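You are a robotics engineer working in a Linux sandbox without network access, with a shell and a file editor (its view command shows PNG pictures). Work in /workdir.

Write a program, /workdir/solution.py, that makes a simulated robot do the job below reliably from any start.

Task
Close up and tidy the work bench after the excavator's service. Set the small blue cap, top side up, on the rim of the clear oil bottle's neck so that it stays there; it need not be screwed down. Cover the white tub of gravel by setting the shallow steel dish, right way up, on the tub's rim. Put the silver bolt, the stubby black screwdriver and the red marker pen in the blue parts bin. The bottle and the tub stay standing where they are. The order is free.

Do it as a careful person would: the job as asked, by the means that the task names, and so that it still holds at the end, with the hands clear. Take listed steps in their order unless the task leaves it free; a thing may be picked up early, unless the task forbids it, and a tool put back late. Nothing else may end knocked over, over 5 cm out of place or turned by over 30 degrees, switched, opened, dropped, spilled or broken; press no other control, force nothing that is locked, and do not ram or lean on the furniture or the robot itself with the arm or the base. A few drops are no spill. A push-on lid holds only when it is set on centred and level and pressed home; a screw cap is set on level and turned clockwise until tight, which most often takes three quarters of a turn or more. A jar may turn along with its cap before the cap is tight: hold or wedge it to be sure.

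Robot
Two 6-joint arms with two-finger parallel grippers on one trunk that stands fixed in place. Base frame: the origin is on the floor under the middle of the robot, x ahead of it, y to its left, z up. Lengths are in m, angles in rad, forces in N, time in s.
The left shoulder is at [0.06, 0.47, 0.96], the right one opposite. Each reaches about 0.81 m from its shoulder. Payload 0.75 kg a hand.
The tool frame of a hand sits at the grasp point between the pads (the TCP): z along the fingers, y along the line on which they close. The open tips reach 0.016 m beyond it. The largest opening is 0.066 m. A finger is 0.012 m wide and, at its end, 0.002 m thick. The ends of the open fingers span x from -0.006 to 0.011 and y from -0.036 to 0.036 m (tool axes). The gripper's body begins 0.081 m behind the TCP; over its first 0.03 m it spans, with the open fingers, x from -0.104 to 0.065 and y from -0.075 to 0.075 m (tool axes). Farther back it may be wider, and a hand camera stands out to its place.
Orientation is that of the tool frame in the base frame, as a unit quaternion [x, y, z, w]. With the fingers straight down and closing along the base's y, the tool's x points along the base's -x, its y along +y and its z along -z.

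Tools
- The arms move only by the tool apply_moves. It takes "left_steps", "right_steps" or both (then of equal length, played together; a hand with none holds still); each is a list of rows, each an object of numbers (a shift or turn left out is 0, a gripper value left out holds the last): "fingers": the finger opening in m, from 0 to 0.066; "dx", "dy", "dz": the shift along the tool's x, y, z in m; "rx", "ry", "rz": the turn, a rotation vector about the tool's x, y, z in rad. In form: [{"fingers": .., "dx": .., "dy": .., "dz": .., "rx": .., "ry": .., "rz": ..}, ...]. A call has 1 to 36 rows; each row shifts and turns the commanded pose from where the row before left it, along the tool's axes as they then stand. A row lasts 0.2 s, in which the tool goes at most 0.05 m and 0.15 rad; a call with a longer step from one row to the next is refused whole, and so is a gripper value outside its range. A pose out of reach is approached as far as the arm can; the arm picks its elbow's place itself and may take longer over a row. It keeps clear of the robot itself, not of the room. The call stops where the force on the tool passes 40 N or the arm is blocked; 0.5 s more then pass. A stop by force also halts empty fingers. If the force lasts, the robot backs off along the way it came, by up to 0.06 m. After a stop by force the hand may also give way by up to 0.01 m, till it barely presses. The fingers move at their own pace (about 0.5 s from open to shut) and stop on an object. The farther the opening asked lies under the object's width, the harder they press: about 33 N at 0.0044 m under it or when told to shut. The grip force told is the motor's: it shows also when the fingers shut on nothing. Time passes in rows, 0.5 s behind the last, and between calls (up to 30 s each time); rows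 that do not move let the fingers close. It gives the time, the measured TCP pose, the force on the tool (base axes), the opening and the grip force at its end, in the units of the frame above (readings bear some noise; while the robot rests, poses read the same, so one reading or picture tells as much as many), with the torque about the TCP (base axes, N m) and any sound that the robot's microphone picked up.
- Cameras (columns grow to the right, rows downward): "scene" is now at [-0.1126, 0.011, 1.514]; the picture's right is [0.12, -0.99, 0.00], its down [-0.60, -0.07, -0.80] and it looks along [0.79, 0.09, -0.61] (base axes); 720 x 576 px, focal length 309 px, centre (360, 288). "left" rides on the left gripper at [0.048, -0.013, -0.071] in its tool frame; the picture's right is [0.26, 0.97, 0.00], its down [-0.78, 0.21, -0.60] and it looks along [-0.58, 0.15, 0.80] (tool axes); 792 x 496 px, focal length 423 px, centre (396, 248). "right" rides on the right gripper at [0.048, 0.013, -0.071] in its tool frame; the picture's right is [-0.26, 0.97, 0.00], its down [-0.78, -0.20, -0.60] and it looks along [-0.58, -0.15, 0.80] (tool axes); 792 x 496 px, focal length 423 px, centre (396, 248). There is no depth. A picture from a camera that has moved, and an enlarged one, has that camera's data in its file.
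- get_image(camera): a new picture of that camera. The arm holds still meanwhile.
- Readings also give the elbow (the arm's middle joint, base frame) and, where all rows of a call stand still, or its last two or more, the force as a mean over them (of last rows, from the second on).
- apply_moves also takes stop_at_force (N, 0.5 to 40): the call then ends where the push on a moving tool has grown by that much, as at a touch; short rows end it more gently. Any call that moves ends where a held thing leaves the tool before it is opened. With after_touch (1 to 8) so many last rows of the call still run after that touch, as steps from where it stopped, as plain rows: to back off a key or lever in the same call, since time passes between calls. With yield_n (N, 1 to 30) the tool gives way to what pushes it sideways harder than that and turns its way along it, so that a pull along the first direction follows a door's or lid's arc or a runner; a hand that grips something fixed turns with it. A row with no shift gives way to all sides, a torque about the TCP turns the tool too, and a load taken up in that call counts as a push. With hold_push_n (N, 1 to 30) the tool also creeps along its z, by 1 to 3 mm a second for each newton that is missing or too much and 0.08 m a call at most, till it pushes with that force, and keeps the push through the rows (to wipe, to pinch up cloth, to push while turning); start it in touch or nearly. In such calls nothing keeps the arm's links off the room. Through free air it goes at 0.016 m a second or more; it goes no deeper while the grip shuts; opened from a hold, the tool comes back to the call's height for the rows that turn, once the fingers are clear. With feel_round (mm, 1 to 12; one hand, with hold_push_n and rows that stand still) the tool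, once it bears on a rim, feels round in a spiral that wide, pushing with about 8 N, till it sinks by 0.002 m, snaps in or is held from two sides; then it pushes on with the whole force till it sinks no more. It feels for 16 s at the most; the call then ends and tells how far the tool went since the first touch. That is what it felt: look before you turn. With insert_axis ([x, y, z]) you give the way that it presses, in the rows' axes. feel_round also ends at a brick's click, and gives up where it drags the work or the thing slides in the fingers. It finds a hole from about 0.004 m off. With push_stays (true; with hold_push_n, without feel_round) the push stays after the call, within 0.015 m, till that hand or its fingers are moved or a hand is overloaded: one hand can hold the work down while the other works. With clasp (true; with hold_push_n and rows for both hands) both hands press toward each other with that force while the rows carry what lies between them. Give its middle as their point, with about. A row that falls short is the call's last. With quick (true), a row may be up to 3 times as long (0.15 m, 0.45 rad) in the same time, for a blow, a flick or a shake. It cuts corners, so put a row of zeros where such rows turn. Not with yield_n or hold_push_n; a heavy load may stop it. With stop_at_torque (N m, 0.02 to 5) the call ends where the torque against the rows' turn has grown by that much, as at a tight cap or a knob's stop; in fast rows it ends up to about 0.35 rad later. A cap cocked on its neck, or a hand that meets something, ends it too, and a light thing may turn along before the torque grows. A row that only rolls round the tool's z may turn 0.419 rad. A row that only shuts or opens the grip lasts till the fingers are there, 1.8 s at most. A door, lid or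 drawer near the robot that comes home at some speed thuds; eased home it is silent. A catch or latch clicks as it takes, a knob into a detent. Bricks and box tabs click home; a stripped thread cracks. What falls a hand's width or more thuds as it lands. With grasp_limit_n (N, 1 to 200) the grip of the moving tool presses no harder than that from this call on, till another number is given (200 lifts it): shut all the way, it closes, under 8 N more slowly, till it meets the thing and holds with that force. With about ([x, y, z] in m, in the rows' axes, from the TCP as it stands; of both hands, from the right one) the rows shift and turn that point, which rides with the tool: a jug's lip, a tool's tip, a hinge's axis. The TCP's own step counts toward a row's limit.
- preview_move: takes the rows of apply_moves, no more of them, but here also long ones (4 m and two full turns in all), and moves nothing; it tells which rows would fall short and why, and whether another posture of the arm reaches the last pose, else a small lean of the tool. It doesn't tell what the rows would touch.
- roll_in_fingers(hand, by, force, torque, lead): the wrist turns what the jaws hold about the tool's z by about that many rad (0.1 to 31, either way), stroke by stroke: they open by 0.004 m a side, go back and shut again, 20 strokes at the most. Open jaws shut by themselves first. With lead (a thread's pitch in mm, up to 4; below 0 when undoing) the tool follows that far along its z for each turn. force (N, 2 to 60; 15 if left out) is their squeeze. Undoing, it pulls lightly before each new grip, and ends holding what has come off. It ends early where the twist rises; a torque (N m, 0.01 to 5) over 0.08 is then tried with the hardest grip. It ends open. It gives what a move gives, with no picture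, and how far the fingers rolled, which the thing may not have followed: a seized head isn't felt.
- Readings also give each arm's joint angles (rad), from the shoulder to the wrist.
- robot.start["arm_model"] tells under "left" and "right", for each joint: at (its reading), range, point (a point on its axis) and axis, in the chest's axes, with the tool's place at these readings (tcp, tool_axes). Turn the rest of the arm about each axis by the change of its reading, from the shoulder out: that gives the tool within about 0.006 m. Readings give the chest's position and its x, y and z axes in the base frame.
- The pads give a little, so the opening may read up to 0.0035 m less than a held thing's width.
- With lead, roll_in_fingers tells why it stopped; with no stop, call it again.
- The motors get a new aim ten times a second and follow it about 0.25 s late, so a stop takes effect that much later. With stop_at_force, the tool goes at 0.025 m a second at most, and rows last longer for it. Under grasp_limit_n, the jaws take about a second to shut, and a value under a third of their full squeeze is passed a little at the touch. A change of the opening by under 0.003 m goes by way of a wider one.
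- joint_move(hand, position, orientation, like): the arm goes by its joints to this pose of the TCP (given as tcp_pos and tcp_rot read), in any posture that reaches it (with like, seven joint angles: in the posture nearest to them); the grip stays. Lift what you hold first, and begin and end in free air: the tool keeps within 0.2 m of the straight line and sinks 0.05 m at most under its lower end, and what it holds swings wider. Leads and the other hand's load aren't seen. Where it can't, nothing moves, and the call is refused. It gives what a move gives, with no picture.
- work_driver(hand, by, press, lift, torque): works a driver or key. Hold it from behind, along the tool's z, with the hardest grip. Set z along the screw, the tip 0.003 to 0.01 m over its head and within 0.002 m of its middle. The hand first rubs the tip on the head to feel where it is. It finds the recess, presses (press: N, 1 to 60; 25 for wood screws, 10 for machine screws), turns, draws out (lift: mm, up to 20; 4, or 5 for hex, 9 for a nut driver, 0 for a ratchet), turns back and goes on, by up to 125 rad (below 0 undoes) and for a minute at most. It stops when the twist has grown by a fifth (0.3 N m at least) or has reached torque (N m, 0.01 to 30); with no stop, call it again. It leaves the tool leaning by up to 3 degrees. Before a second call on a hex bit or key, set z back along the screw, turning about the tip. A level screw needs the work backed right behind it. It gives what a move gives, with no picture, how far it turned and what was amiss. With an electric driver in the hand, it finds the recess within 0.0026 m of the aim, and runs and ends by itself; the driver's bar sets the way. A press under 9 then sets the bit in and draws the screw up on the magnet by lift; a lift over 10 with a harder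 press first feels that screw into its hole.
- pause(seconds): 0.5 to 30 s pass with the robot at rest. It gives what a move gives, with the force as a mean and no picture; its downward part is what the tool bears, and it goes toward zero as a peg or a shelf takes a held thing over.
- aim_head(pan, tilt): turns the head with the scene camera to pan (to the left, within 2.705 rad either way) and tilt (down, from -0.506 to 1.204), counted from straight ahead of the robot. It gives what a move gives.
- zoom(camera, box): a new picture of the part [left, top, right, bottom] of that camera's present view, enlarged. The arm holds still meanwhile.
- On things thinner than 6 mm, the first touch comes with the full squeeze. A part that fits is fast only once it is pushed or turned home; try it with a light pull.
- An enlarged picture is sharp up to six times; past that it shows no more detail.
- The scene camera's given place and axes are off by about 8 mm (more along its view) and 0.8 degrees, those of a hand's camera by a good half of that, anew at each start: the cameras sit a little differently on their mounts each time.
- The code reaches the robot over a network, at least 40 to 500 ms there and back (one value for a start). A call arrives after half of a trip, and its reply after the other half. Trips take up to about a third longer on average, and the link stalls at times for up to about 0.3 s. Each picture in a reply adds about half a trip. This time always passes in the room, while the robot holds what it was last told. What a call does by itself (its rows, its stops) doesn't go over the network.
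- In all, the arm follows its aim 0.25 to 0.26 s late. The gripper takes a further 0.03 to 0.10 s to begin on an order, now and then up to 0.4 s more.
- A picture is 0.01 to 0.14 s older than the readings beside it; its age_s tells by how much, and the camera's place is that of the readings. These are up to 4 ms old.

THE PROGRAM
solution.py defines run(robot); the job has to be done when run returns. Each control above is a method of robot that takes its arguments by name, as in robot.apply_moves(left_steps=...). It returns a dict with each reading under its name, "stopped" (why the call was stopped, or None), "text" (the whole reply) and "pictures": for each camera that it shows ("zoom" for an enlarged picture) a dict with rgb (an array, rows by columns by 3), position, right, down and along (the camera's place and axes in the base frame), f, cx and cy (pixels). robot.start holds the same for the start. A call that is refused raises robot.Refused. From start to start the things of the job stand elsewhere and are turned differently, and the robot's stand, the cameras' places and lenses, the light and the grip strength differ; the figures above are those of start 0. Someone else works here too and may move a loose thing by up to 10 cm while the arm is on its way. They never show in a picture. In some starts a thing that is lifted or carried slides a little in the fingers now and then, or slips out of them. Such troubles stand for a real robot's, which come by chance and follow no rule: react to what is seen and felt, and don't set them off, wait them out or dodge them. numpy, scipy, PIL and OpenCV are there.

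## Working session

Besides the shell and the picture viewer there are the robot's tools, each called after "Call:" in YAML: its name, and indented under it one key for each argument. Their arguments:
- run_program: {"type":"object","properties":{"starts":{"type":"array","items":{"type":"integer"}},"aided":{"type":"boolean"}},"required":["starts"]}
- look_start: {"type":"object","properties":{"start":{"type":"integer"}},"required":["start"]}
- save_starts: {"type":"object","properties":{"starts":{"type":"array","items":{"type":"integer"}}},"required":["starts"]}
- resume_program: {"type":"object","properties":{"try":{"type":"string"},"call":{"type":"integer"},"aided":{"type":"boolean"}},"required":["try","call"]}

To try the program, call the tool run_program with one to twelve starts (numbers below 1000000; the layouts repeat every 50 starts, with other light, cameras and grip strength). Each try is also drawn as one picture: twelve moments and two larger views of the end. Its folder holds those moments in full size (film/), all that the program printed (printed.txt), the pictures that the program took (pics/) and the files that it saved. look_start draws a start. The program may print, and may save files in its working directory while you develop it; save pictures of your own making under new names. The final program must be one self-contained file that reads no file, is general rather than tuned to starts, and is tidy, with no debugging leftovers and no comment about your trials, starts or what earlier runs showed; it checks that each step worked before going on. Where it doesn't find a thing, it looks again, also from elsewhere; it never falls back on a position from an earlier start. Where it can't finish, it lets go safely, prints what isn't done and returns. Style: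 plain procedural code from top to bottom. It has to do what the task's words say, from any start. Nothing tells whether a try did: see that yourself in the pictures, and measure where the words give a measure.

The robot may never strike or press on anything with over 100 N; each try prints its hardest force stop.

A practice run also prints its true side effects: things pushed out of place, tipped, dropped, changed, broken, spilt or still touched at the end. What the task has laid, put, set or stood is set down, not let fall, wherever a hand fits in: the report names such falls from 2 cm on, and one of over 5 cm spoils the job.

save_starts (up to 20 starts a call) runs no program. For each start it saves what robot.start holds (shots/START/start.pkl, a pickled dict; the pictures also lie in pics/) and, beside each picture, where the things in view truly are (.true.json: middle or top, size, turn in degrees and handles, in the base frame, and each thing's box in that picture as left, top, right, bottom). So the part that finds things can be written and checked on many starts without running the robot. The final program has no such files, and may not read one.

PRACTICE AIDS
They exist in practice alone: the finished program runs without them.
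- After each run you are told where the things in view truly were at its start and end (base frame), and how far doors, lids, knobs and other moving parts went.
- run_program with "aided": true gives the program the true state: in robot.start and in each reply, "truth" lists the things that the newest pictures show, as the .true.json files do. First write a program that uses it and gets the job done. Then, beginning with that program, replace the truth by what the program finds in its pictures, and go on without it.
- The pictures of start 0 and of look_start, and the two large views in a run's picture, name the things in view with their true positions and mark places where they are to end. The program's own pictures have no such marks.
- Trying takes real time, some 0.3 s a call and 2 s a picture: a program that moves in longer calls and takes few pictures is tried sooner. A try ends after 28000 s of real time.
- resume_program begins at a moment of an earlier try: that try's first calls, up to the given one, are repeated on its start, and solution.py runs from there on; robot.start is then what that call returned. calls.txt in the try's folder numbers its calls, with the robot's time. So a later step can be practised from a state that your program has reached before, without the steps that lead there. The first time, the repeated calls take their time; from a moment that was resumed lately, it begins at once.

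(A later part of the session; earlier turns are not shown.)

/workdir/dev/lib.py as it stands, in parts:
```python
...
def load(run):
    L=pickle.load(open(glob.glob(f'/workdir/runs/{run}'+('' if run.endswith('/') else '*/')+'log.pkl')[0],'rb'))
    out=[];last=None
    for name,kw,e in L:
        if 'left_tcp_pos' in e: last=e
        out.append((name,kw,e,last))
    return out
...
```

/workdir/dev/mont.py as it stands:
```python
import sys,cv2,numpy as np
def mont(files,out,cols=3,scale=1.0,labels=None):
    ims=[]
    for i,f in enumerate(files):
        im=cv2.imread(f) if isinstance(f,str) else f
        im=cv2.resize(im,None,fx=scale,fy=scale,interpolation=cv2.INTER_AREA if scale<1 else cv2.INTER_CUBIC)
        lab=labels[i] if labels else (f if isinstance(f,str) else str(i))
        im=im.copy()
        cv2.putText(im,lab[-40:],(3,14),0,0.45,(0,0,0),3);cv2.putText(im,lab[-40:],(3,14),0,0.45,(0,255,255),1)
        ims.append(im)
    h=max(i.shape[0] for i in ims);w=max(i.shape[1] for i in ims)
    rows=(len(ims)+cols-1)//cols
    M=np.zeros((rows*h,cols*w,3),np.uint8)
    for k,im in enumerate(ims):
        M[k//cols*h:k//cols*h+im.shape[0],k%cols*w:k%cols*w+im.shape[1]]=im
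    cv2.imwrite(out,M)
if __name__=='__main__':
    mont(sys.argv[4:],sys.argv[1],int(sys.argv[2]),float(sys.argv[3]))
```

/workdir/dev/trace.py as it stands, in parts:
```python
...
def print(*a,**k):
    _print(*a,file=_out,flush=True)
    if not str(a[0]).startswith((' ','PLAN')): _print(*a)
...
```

```bash
cd /workdir && sed -n '/^PLAN/,$p' runs/029_start134/trace.txt | cut -c1-170 | head -36; cat dev/jt.py; cat dev/pics.py
```

```text
PLAN 41 marker left bin 4.5 [ 0.41 -0.13 -0.14  0.16  0.01 -0.01  0.   -2.13 -0.09  0.    0.    0.  ] T[marker 0.412 0.491 0.909 yaw -148 tilt 0 @41]
    44 expect marker left sc 0.09 sh 0.66 GONE err [-71.8 -78.8   0. ] yaw 2 tilt 0/0
Starting over: the marker is not where it was.
    45 let go T[marker 0.474 0.561 0.909 yaw -151 tilt 0 @45] T[bin 0.538 0.323 0.962 yaw 95 tilt 0 @45]
    54 find marker 1 None err [ 1.9 -4.5  0. ] yaw -0 tilt 0/0 0.82/1.00/0.9* | 0.61/1.00/0.7 | 0.52/1.00/0.9
    54 survey [] missing [] cpu 42 MB 506 t 112.8
PLAN 54 marker left bin 4.0 [ 0.27 -0.49 -0.26 -0.56 -0.01 -0.05 -0.    2.24  0.37  0.08  0.01  0.  ] T[marker 0.474 0.561 0.909 yaw -151 tilt 0 @54]
    57 expect marker left sc 0.81 sh 0.72 there err [ 2.1 -4.   0. ] yaw 0 tilt 0/0
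    58 aim [ 0.7 -0.8] above 46.0
    63 lower left -0.7 T[marker 0.474 0.561 0.909 yaw -151 tilt 0 @63] 
    64 aim [-0.4 -0.9] above 5.9
    65 expect marker left sc 0.83 sh 0.66 there err [ 1.5 -4.3  0. ] yaw 0 tilt 0/0
    68 lower left -1.1 T[marker 0.474 0.561 0.909 yaw -151 tilt 0 @68] 
    70 held marker err [ 1.3 -3.9  0.6] yaw 0 tilt 1/2 gap 0.0154
    70 placing [-0.045 -0.003  2.188  0.303  0.153  0.002] fall 12
    74 held marker err [-4.3  1.9 13.3] yaw -3 tilt 24/49 gap 0.0154
    75 expect bin None sc 0.18 sh 0.92 GONE err [-20.2  62.9   0.5] yaw -8 tilt 0/0
Trying again: the bin has moved.
    85 expect bin None sc 0.18 sh 1.00 GONE err [-3.  49.4  0.5] yaw -22 tilt 0/0
    85 find bin 1 None err [-0.1 -2.8  0.5] yaw 0 tilt 0/0 0.86/1.00/0.8* | 0.86/1.00/0.8* | 0.77/1.00/0.8*
    85 survey [] missing ['marker'] cpu 55 MB 506 t 170.6
    85 held marker err [ 6.1 -2.  14. ] yaw 0 tilt 15/41 gap 0.0154
    85 placing [-0.049 -0.003  2.169  0.352  0.172  0.002] fall 13
    87 held marker err [-4.5  3.2 13.5] yaw -9 tilt 30/53 gap 0.0155
    88 expect bin None sc 0.88 sh 0.93 there err [-0.1 -2.8  0.5] yaw 0 tilt 0/0
    89 aim [0.8 0.2] above 140.4
    91 expect bin None sc 0.88 sh 0.77 there err [-0.1 -2.8  0.5] yaw 0 tilt 0/0
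    92 aim [0.4 0.3] above 46.8
    96 lower left -0.5 T[marker 0.490 0.242 0.926 yaw 146 tilt 21 @96] T[bin 0.536 0.262 0.962 yaw 110 tilt 0 @96]
    98 aim [-0.2  0.8] above 6.4
   101 lower left -0.3 T[marker 0.493 0.244 0.919 yaw 144 tilt 17 @101] T[bin 0.536 0.262 0.962 yaw 110 tilt 0 @101]
   103 let go T[marker 0.494 0.243 0.913 yaw 144 tilt 18 @103] T[bin 0.536 0.262 0.962 yaw 110 tilt 0 @103]
   108 expect bin left sc 0.86 sh 0.60 there err [-2.6 -4.1  0.5] yaw 0 tilt 0/0
   108 find marker 1 left err [ 0.2 -5.   0. ] yaw -0 tilt 0/18 0.86/0.55/0.0* | 0.79/0.62/0.0* | 0.60/0.79/0.0
   117 survey ['marker'] missing [] cpu 62 MB 506 t 217.7
PLAN 117 screwdriver left bin 1.1 [ 0.16  0.42 -0.43  0.45 -0.02  0.04  0.    1.95 -0.11 -0.16  0.    0.  ] T[screwdriver 0.359 0.143 0.916 yaw -116 tilt 0 @117]
exec(open('/workdir/dev/lib.py').read())
def commands(L,h):
    """k -> (commanded joints, read joints)"""
    S=SimpleNamespace(reply=L[0][2]); T=tool_at(h,read_joints(S,h)); out={}
    if length(T[:3,3]-[0.3,SHOULDER[h][1],1.158])<0.02: pass
    for k,(name,kw,e,last) in enumerate(L):
        if name=='apply_moves' and h+'_steps' in kw:
            for r in kw[h+'_steps']: T=T@frame([r.get(x,0) for x in('dx','dy','dz')],rotation([r.get(x,0) for x in('rx','ry','rz')]))
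            S.reply=e; q=read_joints(S,h)
            if e['stopped'] and 'commanded pose is now' in e['stopped']: T=tool_at(h,q)
            out[k]=(solve_joints(h,T),q,len(kw[h+'_steps']))
    return out
if __name__=='__main__':
    L=load(sys.argv[1]); h=sys.argv[2]; a,b=int(sys.argv[3]),int(sys.argv[4]); prev=None
    for k,(c,q,n) in commands(L,h).items():
        if a<=k<=b: print(k,n,'dcmd',((c-prev[0])*1000).round(0).astype(int),'dq',((q-prev[1])*1000).round(0).astype(int),'lag',((q-c)*1000).round(0).astype(int),'q',q[1:5].round(2),'z %.1f'%(tool_at(h,q)[2,3]*1000),'F',L[k][2][h+'_ft_force'])
        prev=(c,q)
exec(open('/workdir/dev/lib.py').read())
L=load(sys.argv[1]); ks=[int(k) for k in sys.argv[2].split(',')]; sc=float(sys.argv[3]) if len(sys.argv)>3 else 0.6
mont([bgr(rgb(list(L[k][2]['pictures'].values())[0])) for k in ks],'/workdir/view/m.png',int(sys.argv[4]) if len(sys.argv)>4 else 3,sc,[f"{k} {L[k][1].get('tag')}" for k in ks])
```

```bash
cd /workdir && cat dev/lib.py | head -30; python3 dev/jt.py 029_start134/ left 66 78; cat > /tmp/t.py <<'E'
exec(open('/workdir/dev/lib.py').read())
L=load('029_start134/')
for k in range(66,78):
    n,kw,e,last=L[k]
    tr={t['name']:t for t in e.get('truth') or []}
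    print(k,n,e.get('time'),e.get('left_tcp_pos'),[(x[:6],tr[x]['centre'],tr[x]['yaw'],tr[x]['tilt']) for x in('parts bin','marker pen') if x in tr],[l for l in e['text'].split('\n') if 'heard' in l])
E
python3 /tmp/t.py
```

```text
import sys,pickle,glob,json,os,re
sys.path.insert(0,'/workdir/dev')
from mont import mont
src=''.join(open(f).read() for f in sorted(glob.glob('/workdir/parts/p*.py')))
exec(compile(src,'parts','exec'),globals())
np.set_printoptions(suppress=True,linewidth=200,precision=4)
def load(run):
    L=pickle.load(open(glob.glob(f'/workdir/runs/{run}'+('' if run.endswith('/') else '*/')+'log.pkl')[0],'rb'))
    out=[];last=None
    for name,kw,e in L:
        if 'left_tcp_pos' in e: last=e
        out.append((name,kw,e,last))
    return out
def rgb(p): return p['rgb'] if p['rgb'].ndim==3 else cv2.imdecode(p['rgb'],1)
class Replay:
    def __init__(s,entries): s.e=list(entries)
    start=None
    def _next(s,**kw):
        e=s.e.pop(0)[2]
        return dict(e,pictures={c:dict(p,rgb=rgb(p)) for c,p in e['pictures'].items()})
    zoom=get_image=_next
def start_of(L):
    e=L[0][2]
    if e['pictures'].get('left') is None: e['pictures']=load('007')[0][2]['pictures']
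    for p in e['pictures'].values(): p['rgb']=rgb(p)
    return e
def shot_at(S,L,k):
    S.robot=Replay([L[k]]); S.robot.start=start_of(L); S.reply=L[k][3]
    return hand_shot(S,L[k][1]['camera'])
def scene_at(S,L,k):
66 2 dcmd [0 7 0 0 0 0] dq [0 2 0 0 0 0] lag [ 0 -5 -2 -7  0  0] q [0.48 1.36 0.03 1.51] z 923.5 F [-0.1, -0.4, 4.8]
67 2 dcmd [0 6 0 0 0 0] dq [-1  8  1  4  0 -2] lag [ 0 -3 -2 -4 -1 -2] q [0.48 1.37 0.03 1.51] z 919.8 F [-6.6, -2.7, 0.7]
68 2 dcmd [0 5 0 0 0 0] dq [ 0  7 -2  0  5  0] lag [ 0  0 -4 -4  4 -1] q [0.49 1.36 0.03 1.52] z 917.4 F [-13.8, -2.8, -0.8]
69 3 dcmd [0 0 0 0 0 0] dq [ 0  1 -1  0  1  0] lag [ 0  1 -4 -4  5 -2] q [0.49 1.36 0.03 1.52] z 917.0 F [-14.1, -3.5, 0.3]
70 5 dcmd [ -1 -80 -90   0 120  -9] dq [ -2 -45 -80   3 116  -8] lag [-1 35  6 -1  1 -1] q [0.45 1.28 0.04 1.63] z 961.8 F [-3.3, -0.1, -8.9]
71 7 dcmd [  -1 -285   -4    0    6    0] dq [  -1 -284   -9    0    7    1] lag [-1 37  0 -1  1  0] q [0.16 1.27 0.03 1.64] z 1086.7 F [0.1, 0.6, -9.3]
72 36 dcmd [ -503    70  -130  -110   -33 -5086] dq [ -497    33  -125   -98   -31 -5081] lag [ 5  0  5 11  4  4] q [ 0.2   1.15 -0.06  1.61] z 1113.6 F [-15.5, 6.0, -9.1]
73 3 dcmd [ -28    2   -7   -6   -1 -282] dq [ -28    5  -10  -11    0 -282] lag [4 3 2 6 5 4] q [ 0.2   1.14 -0.07  1.61] z 1114.9 F [-13.0, 5.7, -7.6]
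74 3 dcmd [  7  88   0 -10   8   0] dq [  8  91  -6 -14   7  -5] lag [ 5  5 -4  2  4 -1] q [ 0.29  1.13 -0.09  1.62] z 1075.6 F [-19.1, 5.5, -9.7]
76 4 dcmd [  0 -93  -1   1   1  -1] dq [ -3 -56  -6   1   5  -1] lag [ 2 42 -9  3  8 -2] q [ 0.24  1.13 -0.09  1.62] z 1103.1 F [-2.2, 0.7, -10.1]
77 19 dcmd [ 292 -543  344  151  355 2514] dq [ 287 -563  337  146  349 2509] lag [ -3  22 -16  -2   2  -7] q [-0.33  1.46  0.06  1.97] z 1190.1 F [11.2, -1.0, 10.9]
66 apply_moves 143.2 [0.4871, 0.5678, 0.9235] [('parts ', [0.538, 0.323, 0.962], 95.0, 0), ('marker', [0.474, 0.561, 0.909], -151.0, 0)] []
67 apply_moves 144.3 [0.4866, 0.5681, 0.9198] [('parts ', [0.538, 0.323, 0.962], 95.0, 0), ('marker', [0.474, 0.561, 0.909], -151.0, 0)] []
68 apply_moves 145.4 [0.4859, 0.5681, 0.9174] [('parts ', [0.538, 0.323, 0.962], 95.0, 0), ('marker', [0.474, 0.561, 0.909], -151.0, 0)] []
69 apply_moves 147.0 [0.4858, 0.568, 0.917] [('parts ', [0.538, 0.323, 0.962], 95.0, 0), ('marker', [0.474, 0.56, 0.909], -151.0, 2)] []
70 apply_moves 148.7 [0.4851, 0.5677, 0.9618] [('parts ', [0.538, 0.323, 0.962], 95.0, 0), ('marker', [0.473, 0.56, 0.953], -151.0, 2)] []
71 apply_moves 153.1 [0.4679, 0.5634, 1.0867] [('parts ', [0.538, 0.323, 0.962], 95.0, 0), ('marker', [0.468, 0.561, 1.055], -147.0, 60)] []
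72 apply_moves 161.0 [0.4851, 0.3305, 1.1136] [('parts ', [0.535, 0.275, 0.962], 107.0, 0), ('marker', [0.489, 0.328, 1.083], 105.0, 71)] []
73 apply_moves 162.4 [0.4823, 0.316, 1.1149] [('parts ', [0.535, 0.262, 0.963], 110.0, 0), ('marker', [0.485, 0.314, 1.084], 129.0, 72)] []
74 apply_moves 163.8 [0.4938, 0.313, 1.0756] [('parts ', [0.536, 0.262, 0.962], 110.0, 0), ('marker', [0.491, 0.317, 1.049], 131.0, 49)] []
75 zoom None None [('parts ', [0.536, 0.262, 0.962], 110.0, 0), ('marker', [0.491, 0.317, 1.049], 131.0, 49)] []
76 apply_moves 165.9 [0.4863, 0.3141, 1.1031] [('parts ', [0.536, 0.261, 0.962], 110.0, 0), ('marker', [0.485, 0.317, 1.076], 129.0, 51)] []
77 apply_moves 170.6 [0.2999, 0.4748, 1.1901] [('parts ', [0.536, 0.261, 0.962], 110.0, 0), ('marker', [0.306, 0.471, 1.163], 0.0, 41)] []
```

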